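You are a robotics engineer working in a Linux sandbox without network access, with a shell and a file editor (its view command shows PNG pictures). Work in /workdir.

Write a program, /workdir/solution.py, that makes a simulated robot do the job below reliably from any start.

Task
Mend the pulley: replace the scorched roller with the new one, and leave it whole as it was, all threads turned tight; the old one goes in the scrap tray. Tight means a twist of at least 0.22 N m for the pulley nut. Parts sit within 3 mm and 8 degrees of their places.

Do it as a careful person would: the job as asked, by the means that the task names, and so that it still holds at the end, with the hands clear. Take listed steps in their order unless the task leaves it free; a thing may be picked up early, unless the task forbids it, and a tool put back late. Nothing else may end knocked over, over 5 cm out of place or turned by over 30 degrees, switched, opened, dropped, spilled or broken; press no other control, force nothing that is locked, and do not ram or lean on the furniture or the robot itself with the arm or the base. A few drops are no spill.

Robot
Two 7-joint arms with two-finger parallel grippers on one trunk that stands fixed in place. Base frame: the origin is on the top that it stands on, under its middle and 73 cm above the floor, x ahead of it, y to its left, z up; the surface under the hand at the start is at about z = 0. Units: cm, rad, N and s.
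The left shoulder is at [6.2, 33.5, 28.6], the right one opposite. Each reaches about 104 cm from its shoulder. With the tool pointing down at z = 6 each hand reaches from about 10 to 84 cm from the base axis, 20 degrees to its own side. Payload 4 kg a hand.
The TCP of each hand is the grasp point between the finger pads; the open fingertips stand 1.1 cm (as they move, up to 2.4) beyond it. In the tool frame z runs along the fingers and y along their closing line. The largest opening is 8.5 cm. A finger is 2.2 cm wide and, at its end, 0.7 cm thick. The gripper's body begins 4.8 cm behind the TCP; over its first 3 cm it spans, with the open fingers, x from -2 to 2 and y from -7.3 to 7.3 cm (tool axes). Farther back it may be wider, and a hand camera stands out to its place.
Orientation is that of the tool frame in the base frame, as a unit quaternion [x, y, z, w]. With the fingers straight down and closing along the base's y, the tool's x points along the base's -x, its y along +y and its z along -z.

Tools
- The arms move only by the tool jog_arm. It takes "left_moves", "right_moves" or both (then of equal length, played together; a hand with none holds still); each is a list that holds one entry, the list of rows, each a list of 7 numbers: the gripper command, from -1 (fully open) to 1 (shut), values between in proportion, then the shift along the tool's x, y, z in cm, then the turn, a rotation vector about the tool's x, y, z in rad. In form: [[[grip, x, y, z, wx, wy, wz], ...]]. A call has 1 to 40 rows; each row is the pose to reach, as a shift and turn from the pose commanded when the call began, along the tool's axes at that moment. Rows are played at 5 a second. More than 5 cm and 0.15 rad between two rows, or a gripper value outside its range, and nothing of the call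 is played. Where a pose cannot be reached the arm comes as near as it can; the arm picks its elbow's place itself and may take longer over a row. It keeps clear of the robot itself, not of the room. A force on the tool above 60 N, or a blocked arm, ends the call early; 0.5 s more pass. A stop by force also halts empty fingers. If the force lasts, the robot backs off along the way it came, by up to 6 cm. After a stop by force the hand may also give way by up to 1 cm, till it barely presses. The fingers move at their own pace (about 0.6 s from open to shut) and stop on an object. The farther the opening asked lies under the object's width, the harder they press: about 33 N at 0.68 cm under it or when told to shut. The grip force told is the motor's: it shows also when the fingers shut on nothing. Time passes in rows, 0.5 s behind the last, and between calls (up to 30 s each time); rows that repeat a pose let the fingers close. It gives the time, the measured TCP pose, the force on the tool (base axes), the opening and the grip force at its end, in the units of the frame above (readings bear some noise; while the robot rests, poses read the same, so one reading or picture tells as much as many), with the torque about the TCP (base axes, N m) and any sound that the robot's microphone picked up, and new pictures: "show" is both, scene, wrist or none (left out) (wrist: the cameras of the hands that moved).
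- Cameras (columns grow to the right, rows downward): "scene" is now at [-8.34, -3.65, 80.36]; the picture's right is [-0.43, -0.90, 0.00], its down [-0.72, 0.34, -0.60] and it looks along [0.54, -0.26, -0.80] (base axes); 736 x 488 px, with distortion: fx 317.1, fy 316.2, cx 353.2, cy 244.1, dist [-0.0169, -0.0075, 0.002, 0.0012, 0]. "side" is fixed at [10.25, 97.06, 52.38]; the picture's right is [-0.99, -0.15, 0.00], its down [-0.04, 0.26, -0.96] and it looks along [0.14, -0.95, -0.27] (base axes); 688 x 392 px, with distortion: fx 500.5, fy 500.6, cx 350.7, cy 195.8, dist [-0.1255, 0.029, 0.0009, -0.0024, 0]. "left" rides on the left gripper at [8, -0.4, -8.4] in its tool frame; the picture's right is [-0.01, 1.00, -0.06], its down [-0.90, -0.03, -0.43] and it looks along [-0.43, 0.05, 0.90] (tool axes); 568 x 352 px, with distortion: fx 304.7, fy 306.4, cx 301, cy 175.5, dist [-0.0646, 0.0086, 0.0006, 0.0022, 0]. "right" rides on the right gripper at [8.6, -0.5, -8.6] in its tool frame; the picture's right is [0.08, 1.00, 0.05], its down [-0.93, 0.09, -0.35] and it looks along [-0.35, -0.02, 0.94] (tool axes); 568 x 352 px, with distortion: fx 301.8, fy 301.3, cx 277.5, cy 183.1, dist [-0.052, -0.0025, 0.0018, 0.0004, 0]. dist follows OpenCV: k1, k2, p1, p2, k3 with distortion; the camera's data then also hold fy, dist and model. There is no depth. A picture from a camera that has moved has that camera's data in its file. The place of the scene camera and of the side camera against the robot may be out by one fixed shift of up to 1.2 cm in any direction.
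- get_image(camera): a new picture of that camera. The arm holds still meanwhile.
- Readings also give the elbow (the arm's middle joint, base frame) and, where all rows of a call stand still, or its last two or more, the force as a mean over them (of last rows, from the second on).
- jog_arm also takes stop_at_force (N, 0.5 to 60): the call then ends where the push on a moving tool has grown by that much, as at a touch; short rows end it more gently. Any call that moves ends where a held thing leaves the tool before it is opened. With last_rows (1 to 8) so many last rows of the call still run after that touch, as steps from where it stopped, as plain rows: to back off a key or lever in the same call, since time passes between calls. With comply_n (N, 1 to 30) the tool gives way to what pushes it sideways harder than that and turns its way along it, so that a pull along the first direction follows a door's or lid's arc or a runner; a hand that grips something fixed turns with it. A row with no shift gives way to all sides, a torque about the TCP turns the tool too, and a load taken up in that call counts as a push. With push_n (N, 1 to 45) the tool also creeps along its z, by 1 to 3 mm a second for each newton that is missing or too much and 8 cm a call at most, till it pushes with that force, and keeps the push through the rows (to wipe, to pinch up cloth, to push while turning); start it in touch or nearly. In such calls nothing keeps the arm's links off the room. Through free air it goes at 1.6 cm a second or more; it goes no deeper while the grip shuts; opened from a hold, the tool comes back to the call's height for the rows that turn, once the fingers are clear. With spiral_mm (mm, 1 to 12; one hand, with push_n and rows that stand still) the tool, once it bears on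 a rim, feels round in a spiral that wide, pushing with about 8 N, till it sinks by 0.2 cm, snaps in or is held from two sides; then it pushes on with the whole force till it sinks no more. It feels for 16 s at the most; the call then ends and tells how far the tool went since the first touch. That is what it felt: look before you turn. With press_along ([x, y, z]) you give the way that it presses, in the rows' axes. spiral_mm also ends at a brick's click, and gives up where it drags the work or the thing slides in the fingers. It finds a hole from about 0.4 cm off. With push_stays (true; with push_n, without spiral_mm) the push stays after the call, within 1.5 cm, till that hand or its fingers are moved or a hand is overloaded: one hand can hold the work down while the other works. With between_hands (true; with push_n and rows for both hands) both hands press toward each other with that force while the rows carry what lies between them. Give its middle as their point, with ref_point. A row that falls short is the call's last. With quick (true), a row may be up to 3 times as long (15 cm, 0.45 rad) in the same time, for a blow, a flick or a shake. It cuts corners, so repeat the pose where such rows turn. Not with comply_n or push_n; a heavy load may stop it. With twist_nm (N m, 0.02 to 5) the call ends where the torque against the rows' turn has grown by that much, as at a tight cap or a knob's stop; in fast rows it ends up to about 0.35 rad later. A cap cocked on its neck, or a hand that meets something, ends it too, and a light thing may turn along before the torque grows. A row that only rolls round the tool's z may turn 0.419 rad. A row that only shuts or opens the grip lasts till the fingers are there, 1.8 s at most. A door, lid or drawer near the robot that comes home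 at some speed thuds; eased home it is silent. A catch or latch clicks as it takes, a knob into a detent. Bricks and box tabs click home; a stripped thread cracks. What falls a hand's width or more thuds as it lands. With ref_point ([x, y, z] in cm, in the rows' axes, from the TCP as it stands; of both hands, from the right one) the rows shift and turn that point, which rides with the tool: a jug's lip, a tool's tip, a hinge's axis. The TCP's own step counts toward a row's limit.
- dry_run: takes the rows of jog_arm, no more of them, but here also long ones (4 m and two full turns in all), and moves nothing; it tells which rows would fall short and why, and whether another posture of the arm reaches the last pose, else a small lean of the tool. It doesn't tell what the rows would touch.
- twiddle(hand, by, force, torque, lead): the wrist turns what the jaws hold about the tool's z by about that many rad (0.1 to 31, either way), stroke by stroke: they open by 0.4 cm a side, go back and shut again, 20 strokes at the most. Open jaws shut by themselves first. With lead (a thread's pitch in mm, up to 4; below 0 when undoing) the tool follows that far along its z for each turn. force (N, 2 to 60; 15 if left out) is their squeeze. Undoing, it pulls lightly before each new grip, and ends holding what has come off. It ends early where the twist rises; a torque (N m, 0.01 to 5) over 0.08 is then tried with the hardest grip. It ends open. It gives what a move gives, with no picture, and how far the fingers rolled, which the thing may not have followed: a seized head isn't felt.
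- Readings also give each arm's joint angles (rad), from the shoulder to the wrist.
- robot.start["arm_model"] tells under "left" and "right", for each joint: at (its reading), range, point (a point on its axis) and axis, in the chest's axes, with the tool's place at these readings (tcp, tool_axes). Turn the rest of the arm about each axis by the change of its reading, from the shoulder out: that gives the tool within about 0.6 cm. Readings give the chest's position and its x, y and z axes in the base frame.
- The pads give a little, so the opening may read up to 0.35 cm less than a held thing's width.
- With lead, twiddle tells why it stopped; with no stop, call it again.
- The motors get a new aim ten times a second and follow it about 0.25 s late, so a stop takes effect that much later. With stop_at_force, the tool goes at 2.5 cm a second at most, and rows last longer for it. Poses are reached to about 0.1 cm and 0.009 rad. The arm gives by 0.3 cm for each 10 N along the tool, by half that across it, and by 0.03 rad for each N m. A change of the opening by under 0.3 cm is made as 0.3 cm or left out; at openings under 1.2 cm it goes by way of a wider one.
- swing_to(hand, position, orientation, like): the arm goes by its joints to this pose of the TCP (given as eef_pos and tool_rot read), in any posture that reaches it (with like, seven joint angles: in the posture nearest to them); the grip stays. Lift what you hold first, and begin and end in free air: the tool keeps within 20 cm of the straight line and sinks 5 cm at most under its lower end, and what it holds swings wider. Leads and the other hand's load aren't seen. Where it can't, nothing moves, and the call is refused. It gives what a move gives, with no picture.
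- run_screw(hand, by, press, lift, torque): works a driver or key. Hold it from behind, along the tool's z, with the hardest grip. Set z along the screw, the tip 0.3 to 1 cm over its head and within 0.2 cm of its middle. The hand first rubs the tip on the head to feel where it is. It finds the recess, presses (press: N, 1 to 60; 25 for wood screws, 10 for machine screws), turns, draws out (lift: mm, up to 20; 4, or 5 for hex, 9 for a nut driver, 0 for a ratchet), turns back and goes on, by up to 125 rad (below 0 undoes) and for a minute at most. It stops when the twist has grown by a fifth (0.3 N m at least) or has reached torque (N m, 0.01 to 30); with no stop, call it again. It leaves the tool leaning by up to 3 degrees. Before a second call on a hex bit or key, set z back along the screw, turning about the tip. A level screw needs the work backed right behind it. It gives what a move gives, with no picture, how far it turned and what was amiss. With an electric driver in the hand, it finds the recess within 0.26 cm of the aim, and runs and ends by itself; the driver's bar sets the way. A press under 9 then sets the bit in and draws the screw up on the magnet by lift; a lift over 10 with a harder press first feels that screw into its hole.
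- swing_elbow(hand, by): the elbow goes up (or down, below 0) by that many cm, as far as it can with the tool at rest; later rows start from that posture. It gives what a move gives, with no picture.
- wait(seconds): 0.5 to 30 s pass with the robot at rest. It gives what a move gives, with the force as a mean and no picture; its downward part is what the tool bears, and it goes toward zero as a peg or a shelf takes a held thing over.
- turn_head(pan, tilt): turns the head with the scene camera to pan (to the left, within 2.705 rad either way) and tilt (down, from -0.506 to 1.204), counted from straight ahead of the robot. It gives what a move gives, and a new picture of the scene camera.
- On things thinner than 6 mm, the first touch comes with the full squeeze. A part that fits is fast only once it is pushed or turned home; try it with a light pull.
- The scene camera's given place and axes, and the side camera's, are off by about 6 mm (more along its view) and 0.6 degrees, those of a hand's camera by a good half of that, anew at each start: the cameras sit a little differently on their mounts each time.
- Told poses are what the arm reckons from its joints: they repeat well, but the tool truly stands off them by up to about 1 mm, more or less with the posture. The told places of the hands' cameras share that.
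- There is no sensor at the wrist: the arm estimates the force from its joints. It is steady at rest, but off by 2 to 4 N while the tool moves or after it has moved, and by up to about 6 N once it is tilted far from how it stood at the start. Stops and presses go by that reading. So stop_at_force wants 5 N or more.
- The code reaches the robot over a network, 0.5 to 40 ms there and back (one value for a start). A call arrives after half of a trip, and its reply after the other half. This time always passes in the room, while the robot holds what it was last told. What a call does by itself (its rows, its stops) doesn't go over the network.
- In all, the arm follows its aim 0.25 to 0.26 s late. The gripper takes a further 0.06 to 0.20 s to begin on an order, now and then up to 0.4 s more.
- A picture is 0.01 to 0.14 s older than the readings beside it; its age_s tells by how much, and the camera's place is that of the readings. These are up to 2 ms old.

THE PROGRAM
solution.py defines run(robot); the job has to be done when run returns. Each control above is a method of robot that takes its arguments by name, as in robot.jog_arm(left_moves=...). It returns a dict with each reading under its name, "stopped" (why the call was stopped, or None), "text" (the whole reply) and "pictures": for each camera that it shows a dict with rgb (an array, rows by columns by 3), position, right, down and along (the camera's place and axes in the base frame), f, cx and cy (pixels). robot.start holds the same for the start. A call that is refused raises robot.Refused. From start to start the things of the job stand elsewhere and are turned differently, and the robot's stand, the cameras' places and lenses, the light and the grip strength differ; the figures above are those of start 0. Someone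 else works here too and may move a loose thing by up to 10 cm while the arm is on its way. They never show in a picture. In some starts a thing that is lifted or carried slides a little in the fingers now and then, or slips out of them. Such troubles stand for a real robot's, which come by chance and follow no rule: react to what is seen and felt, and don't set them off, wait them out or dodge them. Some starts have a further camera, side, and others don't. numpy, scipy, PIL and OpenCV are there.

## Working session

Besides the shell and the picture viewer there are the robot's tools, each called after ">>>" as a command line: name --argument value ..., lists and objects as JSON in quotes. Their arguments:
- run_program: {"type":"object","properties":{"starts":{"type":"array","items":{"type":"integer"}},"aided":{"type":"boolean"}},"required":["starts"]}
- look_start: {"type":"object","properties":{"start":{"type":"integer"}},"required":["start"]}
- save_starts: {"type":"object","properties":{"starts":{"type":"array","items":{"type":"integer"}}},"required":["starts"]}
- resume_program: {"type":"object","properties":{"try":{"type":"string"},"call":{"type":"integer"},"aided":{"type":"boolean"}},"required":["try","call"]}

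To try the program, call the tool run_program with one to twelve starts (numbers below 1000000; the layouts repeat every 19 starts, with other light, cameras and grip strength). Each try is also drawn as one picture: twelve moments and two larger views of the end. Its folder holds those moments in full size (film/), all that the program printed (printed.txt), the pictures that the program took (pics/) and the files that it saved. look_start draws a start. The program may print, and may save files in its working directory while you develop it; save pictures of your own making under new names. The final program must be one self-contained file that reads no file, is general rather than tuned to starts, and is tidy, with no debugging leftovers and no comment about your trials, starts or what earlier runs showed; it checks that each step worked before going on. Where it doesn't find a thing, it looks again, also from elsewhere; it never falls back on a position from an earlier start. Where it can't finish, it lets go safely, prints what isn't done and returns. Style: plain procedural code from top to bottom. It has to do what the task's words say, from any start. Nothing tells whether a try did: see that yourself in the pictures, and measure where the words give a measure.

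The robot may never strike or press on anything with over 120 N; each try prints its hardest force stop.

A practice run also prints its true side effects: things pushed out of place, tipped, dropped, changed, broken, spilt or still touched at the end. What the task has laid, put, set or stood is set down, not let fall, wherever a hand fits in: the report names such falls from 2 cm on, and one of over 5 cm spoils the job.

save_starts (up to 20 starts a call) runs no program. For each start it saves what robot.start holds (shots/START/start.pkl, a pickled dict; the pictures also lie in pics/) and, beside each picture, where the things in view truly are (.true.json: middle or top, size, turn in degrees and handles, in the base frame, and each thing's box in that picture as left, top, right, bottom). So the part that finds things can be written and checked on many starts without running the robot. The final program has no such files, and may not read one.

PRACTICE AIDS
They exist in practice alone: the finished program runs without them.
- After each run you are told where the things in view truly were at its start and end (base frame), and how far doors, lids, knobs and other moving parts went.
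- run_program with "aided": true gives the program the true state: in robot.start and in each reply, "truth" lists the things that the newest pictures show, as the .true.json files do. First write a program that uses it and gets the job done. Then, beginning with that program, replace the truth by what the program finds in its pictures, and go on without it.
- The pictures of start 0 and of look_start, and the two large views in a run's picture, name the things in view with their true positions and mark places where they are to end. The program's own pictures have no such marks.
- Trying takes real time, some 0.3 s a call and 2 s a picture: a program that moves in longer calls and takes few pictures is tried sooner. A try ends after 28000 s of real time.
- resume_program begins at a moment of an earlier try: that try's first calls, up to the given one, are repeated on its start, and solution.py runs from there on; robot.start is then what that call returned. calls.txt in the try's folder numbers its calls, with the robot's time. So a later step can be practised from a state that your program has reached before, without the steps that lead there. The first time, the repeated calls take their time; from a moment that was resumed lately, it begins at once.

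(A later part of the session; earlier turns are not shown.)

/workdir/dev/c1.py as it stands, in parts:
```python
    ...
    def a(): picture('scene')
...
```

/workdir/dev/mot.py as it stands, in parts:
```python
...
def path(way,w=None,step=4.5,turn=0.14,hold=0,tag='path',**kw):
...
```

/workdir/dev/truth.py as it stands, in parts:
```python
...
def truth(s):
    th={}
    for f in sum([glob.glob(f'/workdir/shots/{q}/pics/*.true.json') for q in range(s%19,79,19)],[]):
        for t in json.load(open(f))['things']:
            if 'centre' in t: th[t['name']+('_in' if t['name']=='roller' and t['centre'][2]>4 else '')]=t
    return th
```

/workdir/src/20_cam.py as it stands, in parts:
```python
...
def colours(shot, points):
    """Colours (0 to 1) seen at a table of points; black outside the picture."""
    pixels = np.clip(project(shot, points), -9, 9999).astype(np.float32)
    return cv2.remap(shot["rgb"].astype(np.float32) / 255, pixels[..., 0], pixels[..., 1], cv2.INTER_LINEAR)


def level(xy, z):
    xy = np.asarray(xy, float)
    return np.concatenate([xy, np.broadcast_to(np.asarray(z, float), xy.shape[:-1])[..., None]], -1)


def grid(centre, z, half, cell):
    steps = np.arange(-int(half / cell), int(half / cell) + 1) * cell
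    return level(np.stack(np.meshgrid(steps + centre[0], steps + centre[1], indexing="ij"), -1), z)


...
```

```bash
cd /workdir && cat src/20_cam.py dev/c1.py dev/trace.py dev/truth.py sheet.py
```

```text
# ---------------------------------------------------------------- pictures

def picture(camera=None):
    name = camera or job.arm.name
    shot = dict(job.robot.get_image(camera=name)["pictures"][name])
    shot["fix"] = job.arms[name].camera_fix if name in job.arms else np.zeros(6)
    return shot


def camera_pose(shot):
    """The camera's place and axes, corrected by the shift and turn found for its mount."""
    axes = np.array([shot["right"], shot["down"], shot["along"]], float)
    fix = shot.get("fix", np.zeros(6))
    return shot["position"] + fix[:3] @ axes, Rotation.from_rotvec(fix[3:]).as_matrix() @ axes


def project(shot, points):
    place, axes = camera_pose(shot)
    local = (np.asarray(points, float) - place) @ axes.T
    depth = np.maximum(local[..., 2], 1e-2)
    x, y = local[..., 0] / depth, local[..., 1] / depth
    k1, k2, p1, p2, k3 = shot.get("dist", np.zeros(5))
    r2 = np.minimum(x * x + y * y, 3.0)
    gain = 1 + r2 * (k1 + r2 * (k2 + r2 * k3)) + 2 * (p1 * np.clip(y, -2, 2) + p2 * np.clip(x, -2, 2))
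    return np.stack([shot["f"] * (x * gain + p2 * r2) + shot["cx"],
                     shot.get("fy", shot["f"]) * (y * gain + p1 * r2) + shot["cy"]], -1)


def along_sight(shot, points, z):
    """Where the camera's lines of sight through the points meet the level z."""
    place = camera_pose(shot)[0]
    rays = np.asarray(points, float) - place
    return place + rays * ((z - place[2]) / rays[..., 2])[..., None]


def colours(shot, points):
    """Colours (0 to 1) seen at a table of points; black outside the picture."""
    pixels = np.clip(project(shot, points), -9, 9999).astype(np.float32)
    return cv2.remap(shot["rgb"].astype(np.float32) / 255, pixels[..., 0], pixels[..., 1], cv2.INTER_LINEAR)


def level(xy, z):
    xy = np.asarray(xy, float)
    return np.concatenate([xy, np.broadcast_to(np.asarray(z, float), xy.shape[:-1])[..., None]], -1)


def grid(centre, z, half, cell):
    steps = np.arange(-int(half / cell), int(half / cell) + 1) * cell
    return level(np.stack(np.meshgrid(steps + centre[0], steps + centre[1], indexing="ij"), -1), z)


def blur(image, sigma):
    return cv2.GaussianBlur(image.astype(np.float32), (0, 0), sigma)


def hsv(image):
    """Hue in degrees, with red at 0 and not split; saturation; value."""
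    hue, saturation, value = cv2.split(cv2.cvtColor(image.astype(np.float32), cv2.COLOR_RGB2HSV))
    return np.where(hue > 300, hue - 360, hue), saturation, value


def ring_mean(image, cell, inner, outer):
    radius = apart(grid((0, 0), 0, outer + cell, cell), (0, 0))
    ring = ((radius >= inner) & (radius <= outer)).astype(np.float32)
    return cv2.filter2D(image.astype(np.float32), -1, ring / ring.sum(), borderType=cv2.BORDER_CONSTANT)


def peaks(score, points, count, gap):
    """The best places of a score, at least gap apart, as (score, point)."""
    score, found = score.copy(), []
    for _ in range(count):
        index = np.unravel_index(score.argmax(), score.shape)
        found.append((float(score[index]), points[index].copy()))
        score[apart(points, points[index]) < gap] = -np.inf
    return found


def pulley_candidates(shot):
    """Places that look like a patterned gold disc inside a grey rim, on a plain brown board."""
    cell = 0.25
    points = grid((40, 0), 8.0, 55, cell)
    hue, saturation, value = hsv(blur(colours(shot, points), 0.7))
    warm = (hue > 15) & (hue < 72) & (saturation > 0.24) & (value > 0.15)
    gold = warm & (hue > 25) & (saturation > 0.4)
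    light = np.log(value + 0.05)
    pattern = np.abs(light - blur(light, 3))
    score = (ring_mean(gold, cell, 2, 4.8) ** 2 * ring_mean(~warm, cell, 6, 8)
             * ring_mean(warm & (pattern < 0.04), cell, 10, 14)
             * np.minimum(ring_mean(pattern, cell, 0, 4.8) / 0.1, 1)
             * np.minimum(ring_mean(~warm, cell, 0, 3.5) / 0.08, 1))
    return [point for value, point in peaks(score, points, 3, 8) if value > 0.01]


def run(robot):
    job.robot, job.now, job.arms = robot, robot.start, {}
    use_arm('left'); use_arm('right')
    c=pulley_candidates(robot.start['pictures']['scene'])[0]
    T={t['name']:t for t in robot.start['truth'] if 'centre' in t and t['centre'][2]<4}
    rest_arm(); use_arm('left')
    def a(): picture('scene')
    yaw=max(0,bearing(c)+0.6)
    go_aloft(camera_over(c,45,yaw,0.2,3))
    def over(): return picture()
    s=over(); a(); c=pulley_candidates(s)[0]
    def near(): return picture()
    y=bearing(c)+1.2
    move([*c[:2],18,y]); near()
    roll(np.pi); near()
    T={t['name']:t for t in robot.get_image(camera='scene')['truth']+robot.start['truth'] if 'centre' in t and t['centre'][2]<4}
    p=T['roller']['centre']
    def roller(): picture()
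    move(camera_over(p,27,1.5,0.2,2)); roller()
    move([*p[:2],15,1.5],[*p[:2],6.5,1.5]); roller()


# ---- dev tracing
import pickle as _pk, sys as _sys, time as _time
_N=[0]; _T={}
def _who():
    f=_sys._getframe(2); n=[]
    while f and len(n)<3:
        if f.f_code.co_name not in('move','run','<lambda>','_run','_jog2','<module>','_run_code','_run_module_as_main','run_path','_run_module_code'): n.append(f.f_code.co_name)
        f=f.f_back
    return '<'.join(n)
class _Spy:
    def __init__(s,r): s._r=r; s.start=r.start; s.Refused=r.Refused; s.log=open('trace.txt','w'); s.n=0
    def __getattr__(s,name):
        f=getattr(s._r,name)
        def g(**kw):
            s.n+=1
            r=f(**kw); who=_who()
            if name=='get_image':
                d=dict(r['pictures'][kw['camera']]); d.update(truth=r.get('truth'),who=who,pose=measured(),fix=job.arm.camera_fix if kw['camera']==job.arm.name else np.zeros(6),held=job.arm.held,
                    state={k:v for k,v in vars(job).items() if k in('scale','centre','top','spin','board','places','work_yaw','stage')})
                fn='p%03d_%s.pkl'%(s.n,'_'.join(who.split('<')[1:])); _pk.dump(d,open(fn,'wb'))
                print(s.n,'PIC',fn,file=s.log)
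                for t in r.get('truth') or []:
                    if 'centre' not in t or 'tilt' not in t or t['name'] in('pulley leaflet','pulley board'): continue
                    nm=t['name']
                    if nm=='roller':
                        if 4<t['centre'][2]<7.6: continue
                    v=(t['centre'],t['yaw'],t['tilt']); o=_T.get(nm)
                    if o is None or np.abs(np.subtract(o[0],v[0])).max()>0.15 or abs(o[1]-v[1])>2 or abs(o[2]-v[2])>2:
                        _T[nm]=v; print('      TRUE',nm,*v,file=s.log)
            elif name!='dry_run':
                h=job.arm.name; old=job.now; job.now=r; m=measured(); job.now=old
                ex=[l for l in r['text'].split('\n') if not l.startswith(('time','left_','right_','chest','head','left joints','right joints','stopped','stops so far'))]
                print(s.n,r['time'],h[0],who.replace('jog<',''),'[%.2f %.2f %.2f] %.1f'%(*m[:3],np.degrees(m[3])),'F',*r[h+'_wrist_force'],'T',r[h+'_ft_torque'][2],'w',r[h+'_opening'],round(r[h+'_grasp_force']),'q%.1f'%r[h+'_joint angles'][4],(r['stopped'] or '').split('): ')[-1][:50],' / '.join(ex)[:200],file=s.log)
            s.log.flush()
            return r
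        return g
def note(*a):
    a=[np.round(x,2).tolist() if isinstance(x,(np.ndarray,float,np.floating)) else x for x in a]
    print('   #',*a,file=job.robot.log)
_run=run
def run(robot):
    t=_time.time()
    _run(_Spy(robot))
    print('real %.0f s, cpu %.0f'%(_time.time()-t,_time.process_time()))
import json,glob
def truth(s):
    th={}
    for f in sum([glob.glob(f'/workdir/shots/{q}/pics/*.true.json') for q in range(s%19,79,19)],[]):
        for t in json.load(open(f))['things']:
            if 'centre' in t: th[t['name']+('_in' if t['name']=='roller' and t['centre'][2]>4 else '')]=t
    return th
import sys,pickle,cv2,numpy as np
# usage: sheet.py out cols scale files...
out,cols,sc=sys.argv[1],int(sys.argv[2]),float(sys.argv[3])
ims=[]
for f in sys.argv[4:]:
    crop=None
    if '@' in f: f,c=f.split('@'); crop=list(map(int,c.split(',')))
    im=pickle.load(open(f,'rb'))['rgb'][...,::-1].copy() if f.endswith('.pkl') else cv2.imread(f)
    if crop: im=im[crop[1]:crop[3],crop[0]:crop[2]]
    im=cv2.resize(im,None,fx=sc,fy=sc,interpolation=cv2.INTER_CUBIC if sc>1 else cv2.INTER_AREA)
    cv2.putText(im,'/'.join(f.split('/')[-2:])[-34:],(3,12),0,0.4,(0,255,255),1)
    ims.append(im)
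H=max(i.shape[0] for i in ims);W=max(i.shape[1] for i in ims)
ims=[cv2.copyMakeBorder(i,0,H-i.shape[0],0,W-i.shape[1],0) for i in ims]
while len(ims)%cols: ims.append(ims[0]*0)
cv2.imwrite(out,np.vstack([np.hstack(ims[i:i+cols]) for i in range(0,len(ims),cols)]))
```

```bash
cd /workdir && ls runs/013_start2 && python sheet.py v/a.png 3 0.8 runs/013_start2/p*over.pkl runs/013_start2/p*near.pkl runs/013_start4/p*over.pkl runs/013_start4/p*near.pkl runs/013_start8/p*over.pkl runs/013_start8/p*near.pkl runs/013_start13/p*over.pkl runs/013_start13/p*near.pkl; cut -c1-150 runs/013_start2/trace.txt
```

```text
calls.txt
film
film.png
p003_over.pkl
p004_a.pkl
p006_near.pkl
p008_near.pkl
p009_.pkl
p011_roller.pkl
p013_roller.pkl
pics
printed.txt
solution.py
trace.txt
1 3.6 r rest_arm [33.17 -53.43 38.05] -72.8 F -0.1 -1.2 -0.2 T -0.14 w 8.52 0 q-0.0  
2 5.0 l go_aloft [28.61 3.64 33.20] -0.1 F 0.0 1.6 -1.0 T 0.08 w 8.52 0 q-0.0  
3 PIC p003_over.pkl
      TRUE roller [37.1, 6.8, 1.7] -31.0 19
      TRUE ramp plate [25.6, 3.1, 7.7] -75.0 0
      TRUE starter dog [25.6, 3.1, 9.8] -75.0 0
      TRUE bronze spacer [25.6, 3.1, 8.9] -75.0 0
      TRUE thrust washer [25.6, 3.1, 10.5] -75.0 0
      TRUE pulley nut [25.6, 3.1, 11.3] -75.0 0
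      TRUE sliding sheave [25.6, 3.1, 6.4] -75.0 0
      TRUE scrap tray [34.3, -9.7, 1.9] 102.0 0
4 PIC p004_a.pkl
5 6.5 l jog [26.01 2.48 18.06] 12.1 F -0.3 0.9 0.7 T 0.1 w 8.52 0 q0.1  
6 PIC p006_near.pkl
7 9.4 l roll [26.06 2.49 18.04] -167.5 F -1.0 2.1 -1.3 T 0.12 w 8.52 0 q-0.8  
8 PIC p008_near.pkl
9 PIC p009_.pkl
10 12.7 l jog [37.07 10.93 15.19] 85.7 F 1.2 0.0 1.2 T 0.0 w 8.52 0 q-0.7  
11 PIC p011_roller.pkl
12 14.1 l jog [37.17 6.81 6.54] 86.2 F 0.1 0.8 0.9 T -0.02 w 8.52 0 q-0.7  
13 PIC p013_roller.pkl
```

View /workdir/v/a.png

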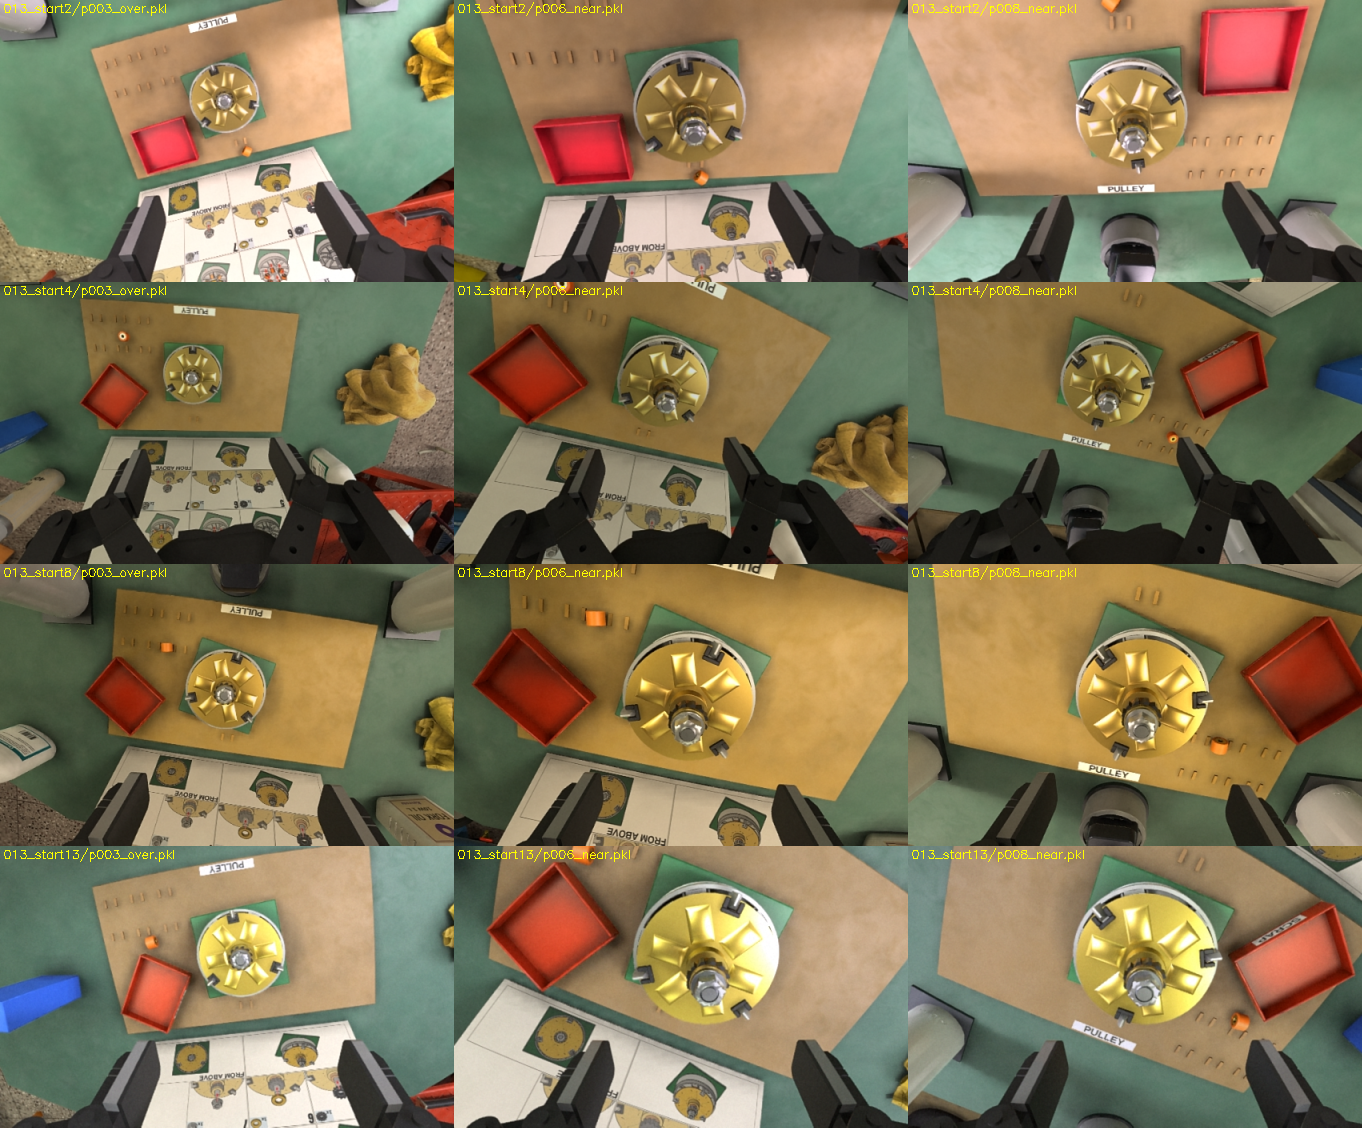

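```bash
cd /workdir && python sheet.py v/a.png 4 0.6 runs/013_start{2,4,8,13}/p*roller.pkl; grep -h "TRUE roller" runs/013*/trace.txt; python - <<'E'
import sys; sys.path.insert(0,'dev')
from truth import truth
for s in range(19):
    t=truth(s); r=t.get('roller'); print(s,r['centre'],r['yaw'],r['tilt'],r.get('size'),'| sheave',t['sliding sheave']['centre'] if 'sliding sheave' in t else None,t['ramp plate']['yaw'],'tray',t['scrap tray']['centre'][:2])
E
```

```text
      TRUE roller [32.4, -2.0, 1.8] 15.0 0
      TRUE roller [37.1, 6.8, 1.7] -31.0 19
      TRUE roller [22.4, -13.1, 1.5] -94.0 90
      TRUE roller [15.5, -12.7, 1.6] -86.0 6
0 [23.6, -17.2, 2.2] -143.0 6 [2.1, 1.5, 2.1] | sheave [27.7, -5.2, 7.5] -101.0 tray [31.1, -21.8]
1 [33.3, -1.9, 1.2] 102.0 6 [1.8, 1.4, 1.8] | sheave [32.9, 20.0, 5.8] -79.0 tray [42.0, -0.3]
2 [36.5, 7.9, 1.7] 28.0 7 [1.9, 1.4, 1.9] | sheave [25.6, 3.1, 6.4] -75.0 tray [34.3, -9.7]
3 [33.2, -15.9, 1.8] 111.0 6 [2.2, 1.6, 2.2] | sheave [37.4, 1.5, 7.2] -93.0 tray [42.0, -13.4]
4 [22.4, -13.1, 1.5] -94.0 90 [1.9, 1.4, 1.9] | sheave [31.2, 0.9, 6.4] -96.0 tray [35.1, -17.5]
5 [28.5, -24.2, 1.6] 101.0 6 [2.0, 1.5, 2.0] | sheave [35.0, -7.2, 6.7] -78.0 tray [38.9, -22.5]
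6 [32.7, -14.2, 2.0] 5.0 6 [2.0, 1.5, 2.0] | sheave [24.1, -4.9, 7.0] -114.0 tray [23.1, -26.1]
7 [30.6, -16.4, 1.4] -25.0 0 [1.9, 1.4, 1.9] | sheave [34.0, -0.6, 6.2] -96.0 tray [38.9, -19.6]
8 [15.6, -12.7, 1.6] -86.0 6 [2.1, 1.6, 2.1] | sheave [22.4, -1.3, 6.9] -107.0 tray [25.2, -20.7]
9 [30.8, -9.0, 2.1] -32.0 1 [1.9, 1.5, 1.9] | sheave [35.3, 4.1, 7.0] -104.0 tray [38.9, -15.0]
10 [27.1, -14.4, 1.9] 21.0 2 [2.2, 1.6, 2.2] | sheave [28.8, 0.4, 7.4] -86.0 tray [36.7, -18.6]
11 [27.5, -15.6, 1.8] 167.0 4 [2.1, 1.6, 2.1] | sheave [34.3, 1.9, 7.1] -101.0 tray [35.2, -14.3]
12 [36.1, -6.8, 2.0] -170.0 7 [2.0, 1.5, 2.0] | sheave [26.6, 1.3, 7.1] -80.0 tray [36.8, -19.0]
13 [32.4, -2.0, 1.8] 15.0 0 [2.1, 1.5, 2.1] | sheave [34.2, 13.2, 7.0] -79.0 tray [41.6, -2.0]
14 [28.7, -8.3, 2.0] -175.0 5 [2.0, 1.5, 2.0] | sheave [37.6, 11.5, 7.2] -92.0 tray [42.5, -3.3]
15 [31.1, -23.2, 2.2] 18.0 0 [2.1, 1.6, 2.1] | sheave [37.0, -2.3, 7.6] -102.0 tray [40.1, -17.6]
16 [33.4, -7.1, 2.1] 99.0 6 [2.0, 1.5, 2.0] | sheave [36.3, 3.6, 7.0] -92.0 tray [40.5, -15.8]
17 [21.9, -7.3, 1.3] 1.0 0 [2.1, 1.6, 2.1] | sheave [21.1, 5.9, 6.5] -73.0 tray [32.2, -14.7]
18 [27.8, -11.8, 1.9] -4.0 6 [2.1, 1.6, 2.1] | sheave [29.2, 1.0, 7.3] -88.0 tray [36.0, -16.8]
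```

View /workdir/v/a.png

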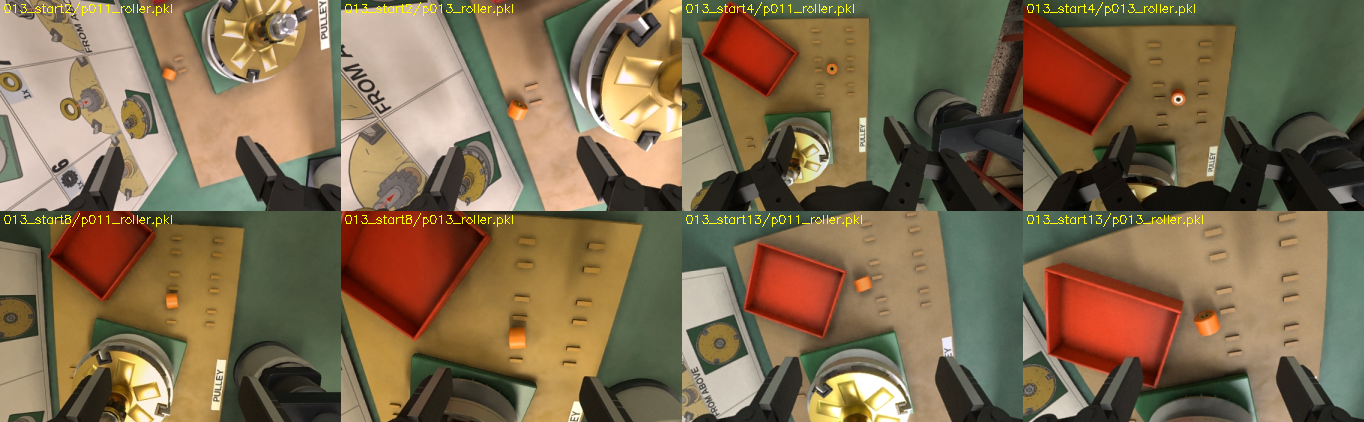

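>>> run_program --starts '[20,22,24,25,26,28,29,30]' --aided true

```text
start 20: the program ran to its end; ended at 26 s after 14 calls; force stops 0; side effects: none; picture: runs/014_start20/film.png
truly, at the start (base frame, cm): roller middle [33.3, -1.9, 1.2], turned 102.0 degrees; roller middle [32.2, 23.3, 5.2], turned 101.0 degrees; roller middle [29.7, 21.1, 5.2], turned 161.0 degrees; ramp plate middle [32.8, 20.0, 7.1], turned -79.0 degrees; starter dog middle [32.9, 20.0, 9.2], turned -79.0 degrees; bronze spacer middle [32.9, 20.0, 8.3], turned -79.0 degrees; thrust washer middle [32.9, 20.0, 9.8], turned -79.0 degrees; pulley nut middle [32.9, 20.0, 10.6], turned 135.0 degrees; scrap tray top [42.0, -0.3, 0.6], turned 12.0 degrees; pulley leaflet middle [57.6, 24.2, 11.5], turned -80.0 degrees; scrap tray middle [42.0, -0.3, 1.4], turned 12.0 degrees; sliding sheave middle [32.9, 20.0, 5.8], turned -79.0 degrees; yellow t-shirt middle [24.8, 67.9, 2.6], its own corners (two of the hem, then the upper outer ends) [[16.8, 66.8, -0.7], [23.9, 70.0, -0.8], [28.3, 58.6, -0.8], [17.5, 73.9, -0.6]], the middle of its top edge [34.9, 64.5, -0.7], 17% lying open; pulley board middle [32.9, 20.0, -0.2], turned -79.0 degrees
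truly, at the end (base frame, cm): roller middle [33.3, -1.9, 1.2], turned 102.0 degrees; roller middle [32.2, 23.4, 5.2], turned 101.0 degrees; roller middle [29.6, 21.1, 5.2], turned 161.0 degrees; ramp plate middle [32.8, 20.0, 7.1], turned -79.0 degrees; starter dog middle [32.9, 20.0, 9.2], turned -79.0 degrees; bronze spacer middle [32.9, 20.0, 8.3], turned -79.0 degrees; thrust washer middle [32.9, 20.0, 9.8], turned -79.0 degrees; pulley nut middle [32.9, 20.0, 10.6], turned 135.0 degrees; scrap tray top [42.0, -0.3, 0.6], turned 12.0 degrees; scrap tray middle [42.0, -0.3, 1.4], turned 12.0 degrees; sliding sheave middle [32.9, 20.0, 5.8], turned -79.0 degrees; pulley board middle [32.9, 20.0, -0.2], turned -79.0 degrees; pulley leaflet middle [57.6, 24.2, 11.5], turned -80.0 degrees
real 21 s, cpu 1

start 22: the program ran to its end; ended at 16 s after 13 calls; force stops 0; side effects: none; picture: runs/014_start22/film.png
truly, at the start (base frame, cm): roller middle [37.6, 5.5, 6.5], turned 87.0 degrees; roller middle [33.2, -15.9, 1.8], turned 111.0 degrees; ramp plate middle [37.4, 1.5, 8.7], turned -93.0 degrees; starter dog middle [37.5, 1.5, 11.1], turned -93.0 degrees; bronze spacer middle [37.5, 1.5, 10.1], turned -93.0 degrees; thrust washer middle [37.5, 1.5, 11.8], turned -93.0 degrees; pulley nut middle [37.4, 1.5, 12.9], turned -166.0 degrees; scorched roller middle [34.1, 3.7, 6.5], turned 147.0 degrees; scrap tray top [42.0, -13.4, 1.1], turned 2.0 degrees; sliding sheave middle [37.4, 1.5, 7.2], turned -93.0 degrees; scrap tray middle [42.0, -13.4, 1.8], turned 2.0 degrees; pulley leaflet middle [63.6, 2.1, 11.9], turned -91.0 degrees; pulley board middle [37.4, 1.5, 0.2], turned -93.0 degrees; welding rod box middle [66.1,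 38.9, 8.2], turned -146.0 degrees
truly, at the end (base frame, cm): roller middle [37.3, -2.3, 6.5], turned -93.0 degrees; roller middle [37.6, 5.5, 6.5], turned 87.0 degrees; roller middle [33.2, -15.9, 1.8], turned 111.0 degrees; ramp plate middle [37.4, 1.5, 8.7], turned -93.0 degrees; starter dog middle [37.5, 1.5, 11.1], turned -93.0 degrees; bronze spacer middle [37.5, 1.5, 10.1], turned -93.0 degrees; thrust washer middle [37.5, 1.5, 11.8], turned -93.0 degrees; pulley nut middle [37.4, 1.5, 12.9], turned -166.0 degrees; scorched roller middle [34.1, 3.7, 6.5], turned 147.0 degrees; scrap tray top [42.0, -13.4, 1.1], turned 2.0 degrees; scrap tray middle [42.0, -13.4, 1.8], turned 2.0 degrees; sliding sheave middle [37.4, 1.5, 7.2], turned -93.0 degrees; pulley board middle [37.4, 1.5, 0.2], turned -93.0 degrees; pulley leaflet middle [63.6, 2.1, 11.9], turned -91.0 degrees
real 14 s, cpu 1

start 24: the program ran to its end; ended at 13 s after 13 calls; force stops 0; side effects: none; picture: runs/014_start24/film.png
truly, at the start (base frame, cm): roller middle [37.7, -4.8, 6.0], turned 42.0 degrees; roller middle [34.2, -3.7, 6.0], turned 102.0 degrees; roller middle [28.5, -24.2, 1.6], turned 101.0 degrees; ramp plate middle [34.9, -7.2, 8.0], turned -78.0 degrees; starter dog middle [35.0, -7.2, 10.3], turned -78.0 degrees; bronze spacer middle [35.0, -7.2, 9.3], turned -78.0 degrees; thrust washer middle [35.0, -7.2, 11.0], turned -78.0 degrees; pulley nut middle [35.0, -7.2, 11.8], turned -78.0 degrees; scrap tray top [38.9, -22.5, 1.0], turned 117.0 degrees; welding rod box middle [35.4, -45.1, 8.1], turned 179.0 degrees; pulley leaflet middle [59.4, -8.5, 12.5], turned -95.0 degrees; sliding sheave middle [35.0, -7.2, 6.7], turned -78.0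 degrees; heat paint can middle [62.2, 24.7, 9.6], turned 46.0 degrees; pulley board middle [33.5, -7.5, 0.1], turned -96.0 degrees; scrap tray middle [38.9, -22.5, 1.7], turned 117.0 degrees
truly, at the end (base frame, cm): roller middle [35.7, -10.7, 6.0], turned -78.0 degrees; roller middle [37.7, -4.8, 6.0], turned 42.0 degrees; roller middle [34.2, -3.7, 6.0], turned 102.0 degrees; roller middle [28.5, -24.2, 1.6], turned 101.0 degrees; ramp plate middle [34.9, -7.2, 8.0], turned -78.0 degrees; starter dog middle [35.0, -7.2, 10.3], turned -78.0 degrees; bronze spacer middle [35.0, -7.2, 9.3], turned -78.0 degrees; thrust washer middle [35.0, -7.2, 11.0], turned -78.0 degrees; pulley nut middle [35.0, -7.2, 11.8], turned -78.0 degrees; scrap tray top [38.9, -22.5, 1.0], turned 117.0 degrees; scrap tray middle [38.9, -22.5, 1.7], turned 117.0 degrees; sliding sheave middle [35.0, -7.2, 6.7], turned -78.0 degrees; pulley board middle [33.5, -7.5, 0.1], turned -96.0 degrees; welding rod box middle [35.4, -45.1, 8.1], turned 179.0 degrees; pulley leaflet middle [59.4, -8.5, 12.5], turned -95.0 degrees
real 12 s, cpu 1

start 25: the program ran to its end; ended at 13 s after 13 calls; force stops 0; side effects: none; picture: runs/014_start25/film.png
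truly, at the start (base frame, cm): roller middle [32.7, -14.2, 2.0], turned 5.0 degrees; roller middle [25.6, -1.6, 6.3], turned 66.0 degrees; ramp plate middle [24.0, -4.9, 8.3], turned -114.0 degrees; starter dog middle [24.1, -4.9, 10.5], turned -114.0 degrees; bronze spacer middle [24.1, -4.9, 9.6], turned -114.0 degrees; thrust washer middle [24.1, -4.9, 11.2], turned -114.0 degrees; pulley nut middle [24.1, -4.9, 12.0], turned -114.0 degrees; scorched roller middle [27.7, -4.5, 6.3], turned 6.0 degrees; scrap tray top [23.1, -26.1, 1.4], turned 140.0 degrees; degreaser spray middle [36.0, -52.7, 13.2], turned -45.0 degrees; pulley leaflet middle [47.9, -10.2, 12.2], turned -101.0 degrees; sliding sheave middle [24.1, -4.9, 7.0], turned -114.0 degrees; scrap tray middle [23.1, -26.1, 2.1], turned 140.0 degrees
truly, at the end (base frame, cm): roller middle [22.6, -8.2, 6.3], turned -114.0 degrees; roller middle [26.2, -7.8, 6.3], turned -54.0 degrees; roller middle [32.7, -14.2, 2.0], turned 5.0 degrees; roller middle [25.6, -1.6, 6.3], turned 66.0 degrees; ramp plate middle [24.0, -4.9, 8.3], turned -114.0 degrees; starter dog middle [24.1, -4.9, 10.5], turned -114.0 degrees; bronze spacer middle [24.1, -4.9, 9.6], turned -114.0 degrees; thrust washer middle [24.1, -4.9, 11.2], turned -114.0 degrees; pulley nut middle [24.1, -4.9, 12.0], turned -114.0 degrees; scorched roller middle [27.7, -4.5, 6.3], turned 6.0 degrees; scrap tray top [23.1, -26.1, 1.4], turned 140.0 degrees; sliding sheave middle [24.1, -4.9, 7.0], turned -114.0 degrees; pulley leaflet middle [47.9, -10.2, 12.2], turned -101.0 degrees; pulley board middle [23.3, -4.1, 0.5], turned -102.0 degrees; scrap tray middle [23.1, -26.1, 2.1], turned 140.0 degrees; degreaser spray middle [36.0, -52.7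, 13.2], turned -45.0 degrees
real 12 s, cpu 1

start 26: the program ran to its end; ended at 14 s after 13 calls; force stops 0; side effects: none; picture: runs/014_start26/film.png
truly, at the start (base frame, cm): roller middle [33.6, -4.0, 5.6], turned -96.0 degrees; roller middle [30.6, -16.4, 1.4], turned -25.0 degrees; ramp plate middle [34.0, -0.6, 7.5], turned -96.0 degrees; starter dog middle [34.0, -0.6, 9.7], turned -96.0 degrees; bronze spacer middle [34.0, -0.6, 8.8], turned -96.0 degrees; thrust washer middle [34.0, -0.6, 10.4], turned -96.0 degrees; pulley nut middle [34.0, -0.6, 11.2], turned 50.0 degrees; scrap tray top [38.9, -19.6, 0.8], turned -18.0 degrees; sliding sheave middle [34.0, -0.6, 6.2], turned -96.0 degrees; pulley leaflet middle [59.3, -4.7, 11.6], turned -89.0 degrees; pulley board middle [33.4, -2.4, 0.0], turned -91.0 degrees; scrap tray middle [38.9, -19.6, 1.6], turned -18.0 degrees; degreaser spray middle [32.1, -44.9, 12.8], turned -158.0 degrees; yellow t-shirt middle [35.6, 46.1, 2.8], its own corners (two of the hem, then the upper outer ends) [[27.6, 46.7, -0.6], [35.2, 48.3, -0.6], [37.1, 36.2, -0.6], [29.7, 53.5, -0.4]], the middle of its top edge [44.8, 40.6, -0.6], 17% lying open
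truly, at the end (base frame, cm): roller middle [33.6, -4.0, 5.6], turned -96.0 degrees; roller middle [30.7, -16.4, 1.4], turned -25.0 degrees; roller middle [30.9, -1.9, 5.6], turned -156.0 degrees; ramp plate middle [34.0, -0.6, 7.5], turned -96.0 degrees; starter dog middle [34.0, -0.6, 9.7], turned -96.0 degrees; bronze spacer middle [34.0, -0.6, 8.8], turned -96.0 degrees; thrust washer middle [34.0, -0.6, 10.4], turned -96.0 degrees; pulley nut middle [34.0, -0.6, 11.2], turned 50.0 degrees; scrap tray top [38.9, -19.6, 0.8], turned -18.0 degrees; scrap tray middle [38.9, -19.6, 1.6], turned -18.0 degrees; pulley board middle [33.4, -2.4, 0.0], turned -91.0 degrees; sliding sheave middle [34.0, -0.6, 6.2], turned -96.0 degrees; degreaser spray middle [32.1, -44.9, 12.8], turned -158.0 degrees; pulley leaflet middle [59.3, -4.7, 11.6], turned -89.0 degrees
real 13 s, cpu 1

start 28: the program ran to its end; ended at 16 s after 13 calls; force stops 0; side effects: none; picture: runs/014_start28/film.png
truly, at the start (base frame, cm): roller middle [34.4, 0.6, 6.3], turned -104.0 degrees; roller middle [30.8, -9.0, 2.1], turned -32.0 degrees; roller middle [31.9, 3.1, 6.3], turned -164.0 degrees; ramp plate middle [35.3, 4.1, 8.3], turned -104.0 degrees; starter dog middle [35.3, 4.1, 10.5], turned -104.0 degrees; bronze spacer middle [35.3, 4.1, 9.5], turned -104.0 degrees; thrust washer middle [35.3, 4.1, 11.2], turned -104.0 degrees; pulley nut middle [35.3, 4.1, 12.1], turned -136.0 degrees; scrap tray top [38.9, -15.0, 1.5], turned 67.0 degrees; pulley leaflet middle [60.0, -3.5, 12.3], turned -98.0 degrees; scrap tray middle [38.9, -15.0, 2.2], turned 67.0 degrees; degreaser spray middle [30.5, -40.0, 13.4], turned 13.0 degrees; yellow t-shirt middle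 [44.7, 50.0, 3.4], its own corners (two of the hem, then the upper outer ends) [[36.9, 51.9, 0.1], [44.7, 52.3, 0.0], [44.6, 40.0, 0.0], [40.1, 58.3, 0.2]], the middle of its top edge [52.8, 43.2, 0.1], 17% lying open; sliding sheave middle [35.3, 4.1, 7.0], turned -104.0 degrees; pulley board middle [34.7, 2.5, 0.6], turned -100.0 degrees
truly, at the end (base frame, cm): roller middle [34.4, 0.6, 6.3], turned -104.0 degrees; roller middle [30.7, -9.0, 2.1], turned -32.0 degrees; roller middle [31.9, 3.1, 6.3], turned -164.0 degrees; ramp plate middle [35.3, 4.1, 8.3], turned -104.0 degrees; starter dog middle [35.3, 4.1, 10.5], turned -104.0 degrees; bronze spacer middle [35.3, 4.1, 9.5], turned -104.0 degrees; thrust washer middle [35.3, 4.1, 11.2], turned -104.0 degrees; pulley nut middle [35.3, 4.1, 12.1], turned -136.0 degrees; scrap tray top [38.9, -15.0, 1.5], turned 67.0 degrees; scrap tray middle [38.9, -15.0, 2.2], turned 67.0 degrees; pulley board middle [34.7, 2.5, 0.6], turned -100.0 degrees; sliding sheave middle [35.3, 4.1, 7.0], turned -104.0 degrees; pulley leaflet middle [60.0, -3.5, 12.3], turned -98.0 degrees; degreaser spray middle [30.5, -40.0, 13.4], turned 13.0 degrees
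real 15 s, cpu 1

start 29: the program ran to its end; ended at 15 s after 13 calls; force stops 0; side effects: none; picture: runs/014_start29/film.png
truly, at the start (base frame, cm): roller middle [29.1, -3.5, 6.7], turned -86.0 degrees; roller middle [27.1, -14.4, 1.9], turned 21.0 degrees; roller middle [25.6, -1.8, 6.7], turned -146.0 degrees; ramp plate middle [28.8, 0.4, 8.8], turned -86.0 degrees; starter dog middle [28.8, 0.4, 11.3], turned -86.0 degrees; bronze spacer middle [28.8, 0.4, 10.2], turned -86.0 degrees; thrust washer middle [28.8, 0.4, 12.0], turned -86.0 degrees; pulley nut middle [28.8, 0.4, 13.1], turned 104.0 degrees; scrap tray top [36.7, -18.6, 1.2], turned -88.0 degrees; scrap tray middle [36.7, -18.6, 2.0], turned -88.0 degrees; pulley leaflet middle [52.9, 5.3, 12.4], turned -81.0 degrees; sliding sheave middle [28.8, 0.4, 7.4], turned -86.0 degrees; pulley board middle [27.4, 1.3, 0.4], turned -81.0 degrees
truly, at the end (base frame, cm): roller middle [29.1, -3.5, 6.7], turned -86.0 degrees; roller middle [27.2, -14.4, 1.9], turned 21.0 degrees; roller middle [25.6, -1.8, 6.7], turned -146.0 degrees; ramp plate middle [28.8, 0.4, 8.8], turned -86.0 degrees; starter dog middle [28.8, 0.4, 11.3], turned -86.0 degrees; bronze spacer middle [28.8, 0.4, 10.2], turned -86.0 degrees; thrust washer middle [28.8, 0.4, 12.0], turned -86.0 degrees; pulley nut middle [28.8, 0.4, 13.1], turned 104.0 degrees; scrap tray top [36.7, -18.6, 1.2], turned -88.0 degrees; scrap tray middle [36.7, -18.6, 2.0], turned -88.0 degrees; sliding sheave middle [28.8, 0.4, 7.4], turned -86.0 degrees; pulley board middle [27.4, 1.3, 0.4], turned -81.0 degrees; pulley leaflet middle [52.9, 5.3, 12.4], turned -81.0 degrees
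real 14 s, cpu 1

start 30: the program ran to its end; ended at 14 s after 13 calls; force stops 0; side effects: none; picture: runs/014_start30/film.png
truly, at the start (base frame, cm): roller middle [27.5, -15.7, 1.8], turned 167.0 degrees; roller middle [35.1, 5.5, 6.4], turned 79.0 degrees; roller middle [31.6, 4.3, 6.4], turned 139.0 degrees; ramp plate middle [34.3, 1.9, 8.5], turned -101.0 degrees; starter dog middle [34.3, 1.9, 10.8], turned -101.0 degrees; bronze spacer middle [34.3, 1.9, 9.8], turned -101.0 degrees; thrust washer middle [34.3, 1.9, 11.5], turned -101.0 degrees; pulley nut middle [34.3, 1.9, 12.4], turned -101.0 degrees; scrap tray top [35.2, -14.3, 1.2], turned 94.0 degrees; brake cleaner can middle [35.0, -32.1, 9.9], turned -17.0 degrees; sliding sheave middle [34.3, 1.9, 7.1], turned -101.0 degrees; pulley leaflet middle [57.3, -6.2, 12.4], turned -106.0 degrees; pulley board middle [33.9, 2.5, 0.4], turned -104.0 degrees; scrap tray middle [35.2, -14.3, 1.9], turned 94.0 degrees
truly, at the end (base frame, cm): roller middle [33.6, -1.8, 6.4], turned -101.0 degrees; roller middle [27.5, -15.6, 1.8], turned 167.0 degrees; roller middle [35.0, 5.5, 6.4], turned 79.0 degrees; roller middle [31.6, 4.3, 6.4], turned 139.0 degrees; ramp plate middle [34.3, 1.9, 8.5], turned -101.0 degrees; starter dog middle [34.3, 1.9, 10.8], turned -101.0 degrees; bronze spacer middle [34.3, 1.9, 9.8], turned -101.0 degrees; thrust washer middle [34.3, 1.9, 11.5], turned -101.0 degrees; pulley nut middle [34.3, 1.9, 12.4], turned -101.0 degrees; scrap tray top [35.2, -14.3, 1.2], turned 94.0 degrees; scrap tray middle [35.2, -14.3, 1.9], turned 94.0 degrees; brake cleaner can middle [35.0, -32.1, 9.9], turned -17.0 degrees; sliding sheave middle [34.3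, 1.9, 7.1], turned -101.0 degrees; pulley board middle [33.9, 2.5, 0.4], turned -104.0 degrees; pulley leaflet middle [57.3, -6.2, 12.4], turned -106.0 degrees
real 13 s, cpu 1
```

```bash
cd /workdir && ls runs/006_start0/*.pkl | xargs -n1 basename | tr '\n' ' '; python sheet.py v/a.png 3 0.8 runs/006_start0/{h,rel}_washer.pkl runs/006_start0/{h,rel}_spacer.pkl runs/006_start0/{h,rel}_plate.pkl runs/006_start0/h_nut.pkl runs/006_start0/open{1,11}.pkl
```

```text
h_dog.pkl h_nut.pkl h_plate.pkl h_spacer.pkl h_washer.pkl hb_dog.pkl hb_nut.pkl hb_plate.pkl hb_spacer.pkl hb_washer.pkl open1.pkl open11.pkl open2.pkl open71.pkl over_dog.pkl over_nut.pkl over_plate.pkl over_spacer.pkl over_washer.pkl pre_dog.pkl pre_plate.pkl pre_spacer.pkl pre_washer.pkl rel_dog.pkl rel_nut.pkl rel_plate.pkl rel_spacer.pkl rel_washer.pkl 
```

View /workdir/v/a.png

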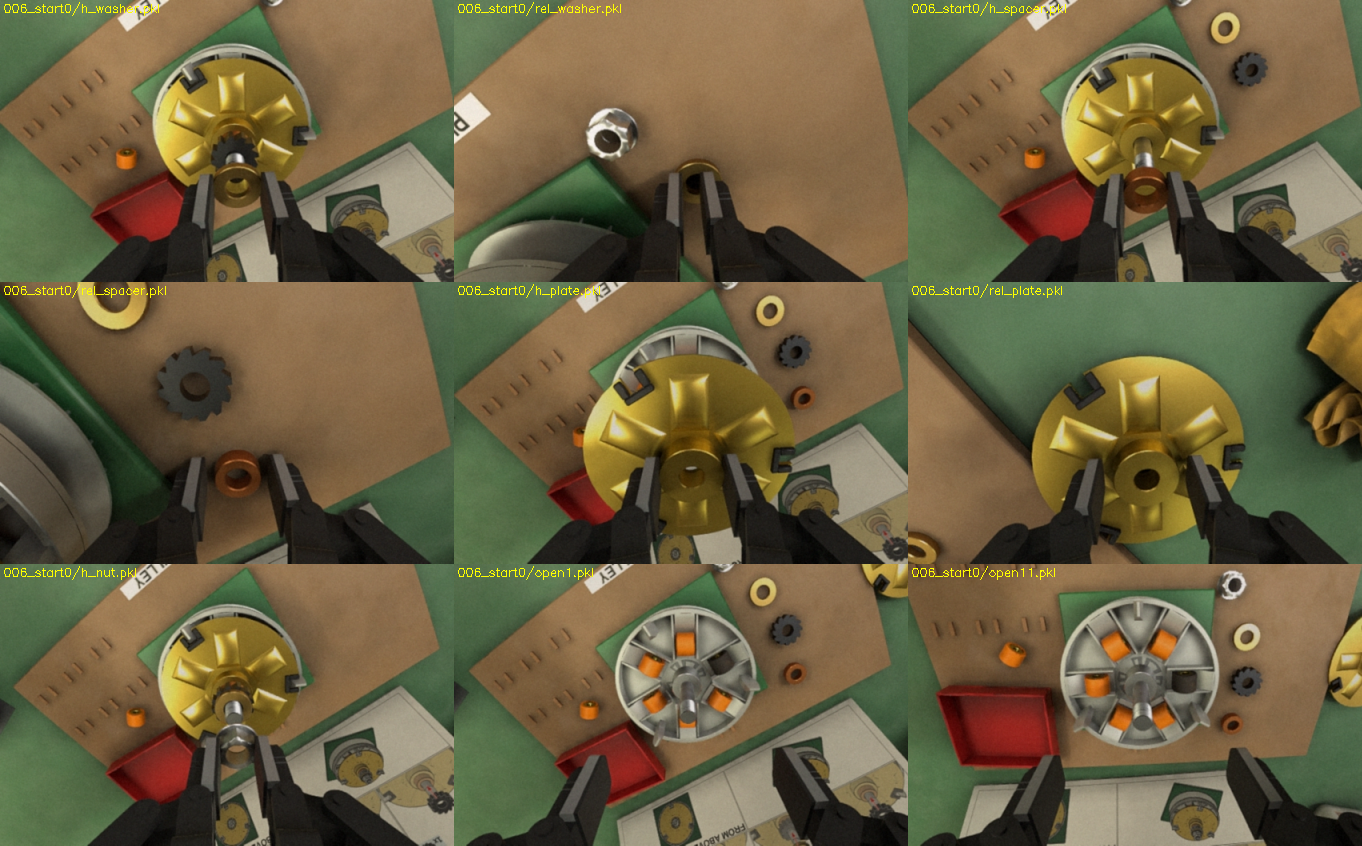

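```bash
cd /workdir && cat > dev/lib.py <<'E'
import glob,pickle,sys
for f in sorted(glob.glob('/workdir/src/*.py')): exec(compile(open(f).read(),f,'exec'))
sys.path.insert(0,'/workdir/dev')
from truth import truth
def load(f): return pickle.load(open(f,'rb'))
def startof(f): return int(f.split('_start')[1].split('/')[0])
def tr(s):
    t=truth(s); k=t['sliding sheave']['size'][0]/12.5 if 0 else t['ramp plate']['size'][1]/11.8
    return t,k
def save(name,ims,cols):
    ims=[np.clip(i*255,0,255).astype(np.uint8) if i.dtype!=np.uint8 else i for i in ims]
    ims=[np.dstack([i]*3) if i.ndim==2 else i for i in ims]
    H=max(i.shape[0] for i in ims);W=max(i.shape[1] for i in ims)
    ims=[cv2.copyMakeBorder(np.ascontiguousarray(i),0,H-i.shape[0],0,W-i.shape[1],0) for i in ims]
    while len(ims)%cols: ims.append(ims[0]*0)
    cv2.imwrite(name,np.vstack([np.hstack(ims[i:i+cols]) for i in range(0,len(ims),cols)])[...,::-1])
E
python - <<'E'
exec(open('dev/lib.py').read())
for s in range(19):
    t=truth(s); print(s,t['ramp plate']['size'],t['sliding sheave']['size'],t['scrap tray']['size'], t['pulley nut']['size'])
ims=[]
for f in ['runs/013_start13/p006_near.pkl','runs/013_start8/p008_near.pkl','runs/013_start4/p006_near.pkl']:
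    s=load(f); t,k=tr(startof(f)); p=t['ramp plate']; c=np.array(p['centre']); a=np.radians(p['yaw'])
    g=grid((0,0),0,7,0.03)[...,:2]*k
    R=np.array([[np.cos(a),-np.sin(a)],[np.sin(a),np.cos(a)]])
    im=colours(s,level(g@R.T+c[:2],c[2]-0.3*k))
    for q in range(-7,8):
        i=int(round(233+q/0.03)); 
        if 0<=i<467: im[i,::4]=1; im[::4,i]=1
    ims.append(im)
save('v/a.png',ims,3)
E
```

```text
0 [12.1, 12.0, 1.7] [14.5, 14.5, 12.5] [11.4, 9.4, 2.3] [2.6, 2.6, 1.2]
1 [10.8, 10.8, 1.5] [12.9, 12.9, 11.2] [11.4, 9.7, 2.2] [2.3, 2.3, 1.1]
2 [11.1, 11.0, 1.5] [13.2, 13.2, 11.4] [11.1, 9.3, 2.4] [2.4, 2.4, 1.1]
3 [12.6, 12.5, 1.7] [15.1, 15.1, 13.0] [11.8, 9.9, 2.3] [2.7, 2.7, 1.3]
4 [10.9, 10.8, 1.5] [13.0, 13.0, 11.2] [11.7, 9.7, 2.3] [2.3, 2.3, 1.1]
5 [11.7, 11.7, 1.6] [14.0, 14.0, 12.1] [11.7, 9.6, 2.2] [2.5, 2.5, 1.2]
6 [11.6, 11.5, 1.6] [13.8, 13.8, 12.0] [11.8, 9.3, 2.3] [2.5, 2.5, 1.2]
7 [11.3, 11.2, 1.5] [13.5, 13.5, 11.7] [11.6, 9.9, 2.3] [2.4, 2.4, 1.2]
8 [12.3, 12.2, 1.7] [14.6, 14.6, 12.6] [12.0, 10.0, 2.4] [2.6, 2.6, 1.3]
9 [11.4, 11.3, 1.6] [13.6, 13.6, 11.8] [11.7, 9.7, 2.3] [2.4, 2.4, 1.2]
10 [12.7, 12.6, 1.7] [15.2, 15.2, 13.1] [11.2, 9.8, 2.4] [2.7, 2.7, 1.3]
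11 [12.2, 12.1, 1.7] [14.5, 14.5, 12.5] [12.0, 9.3, 2.3] [2.6, 2.6, 1.2]
12 [12.0, 11.9, 1.6] [14.3, 14.3, 12.3] [11.9, 9.7, 2.3] [2.5, 2.5, 1.2]
13 [12.1, 12.0, 1.6] [14.4, 14.4, 12.5] [11.7, 9.3, 2.3] [2.6, 2.6, 1.2]
14 [11.9, 11.8, 1.6] [14.2, 14.2, 12.3] [11.1, 9.8, 2.3] [2.5, 2.5, 1.2]
15 [12.5, 12.4, 1.7] [14.9, 14.9, 12.9] [11.1, 9.7, 2.4] [2.7, 2.7, 1.3]
16 [11.4, 11.4, 1.6] [13.6, 13.6, 11.8] [11.6, 9.8, 2.4] [2.4, 2.4, 1.2]
17 [12.2, 12.1, 1.7] [14.5, 14.5, 12.6] [11.5, 9.8, 2.3] [2.6, 2.6, 1.2]
18 [12.3, 12.2, 1.7] [14.7, 14.7, 12.7] [11.9, 9.8, 2.4] [2.6, 2.6, 1.3]
```

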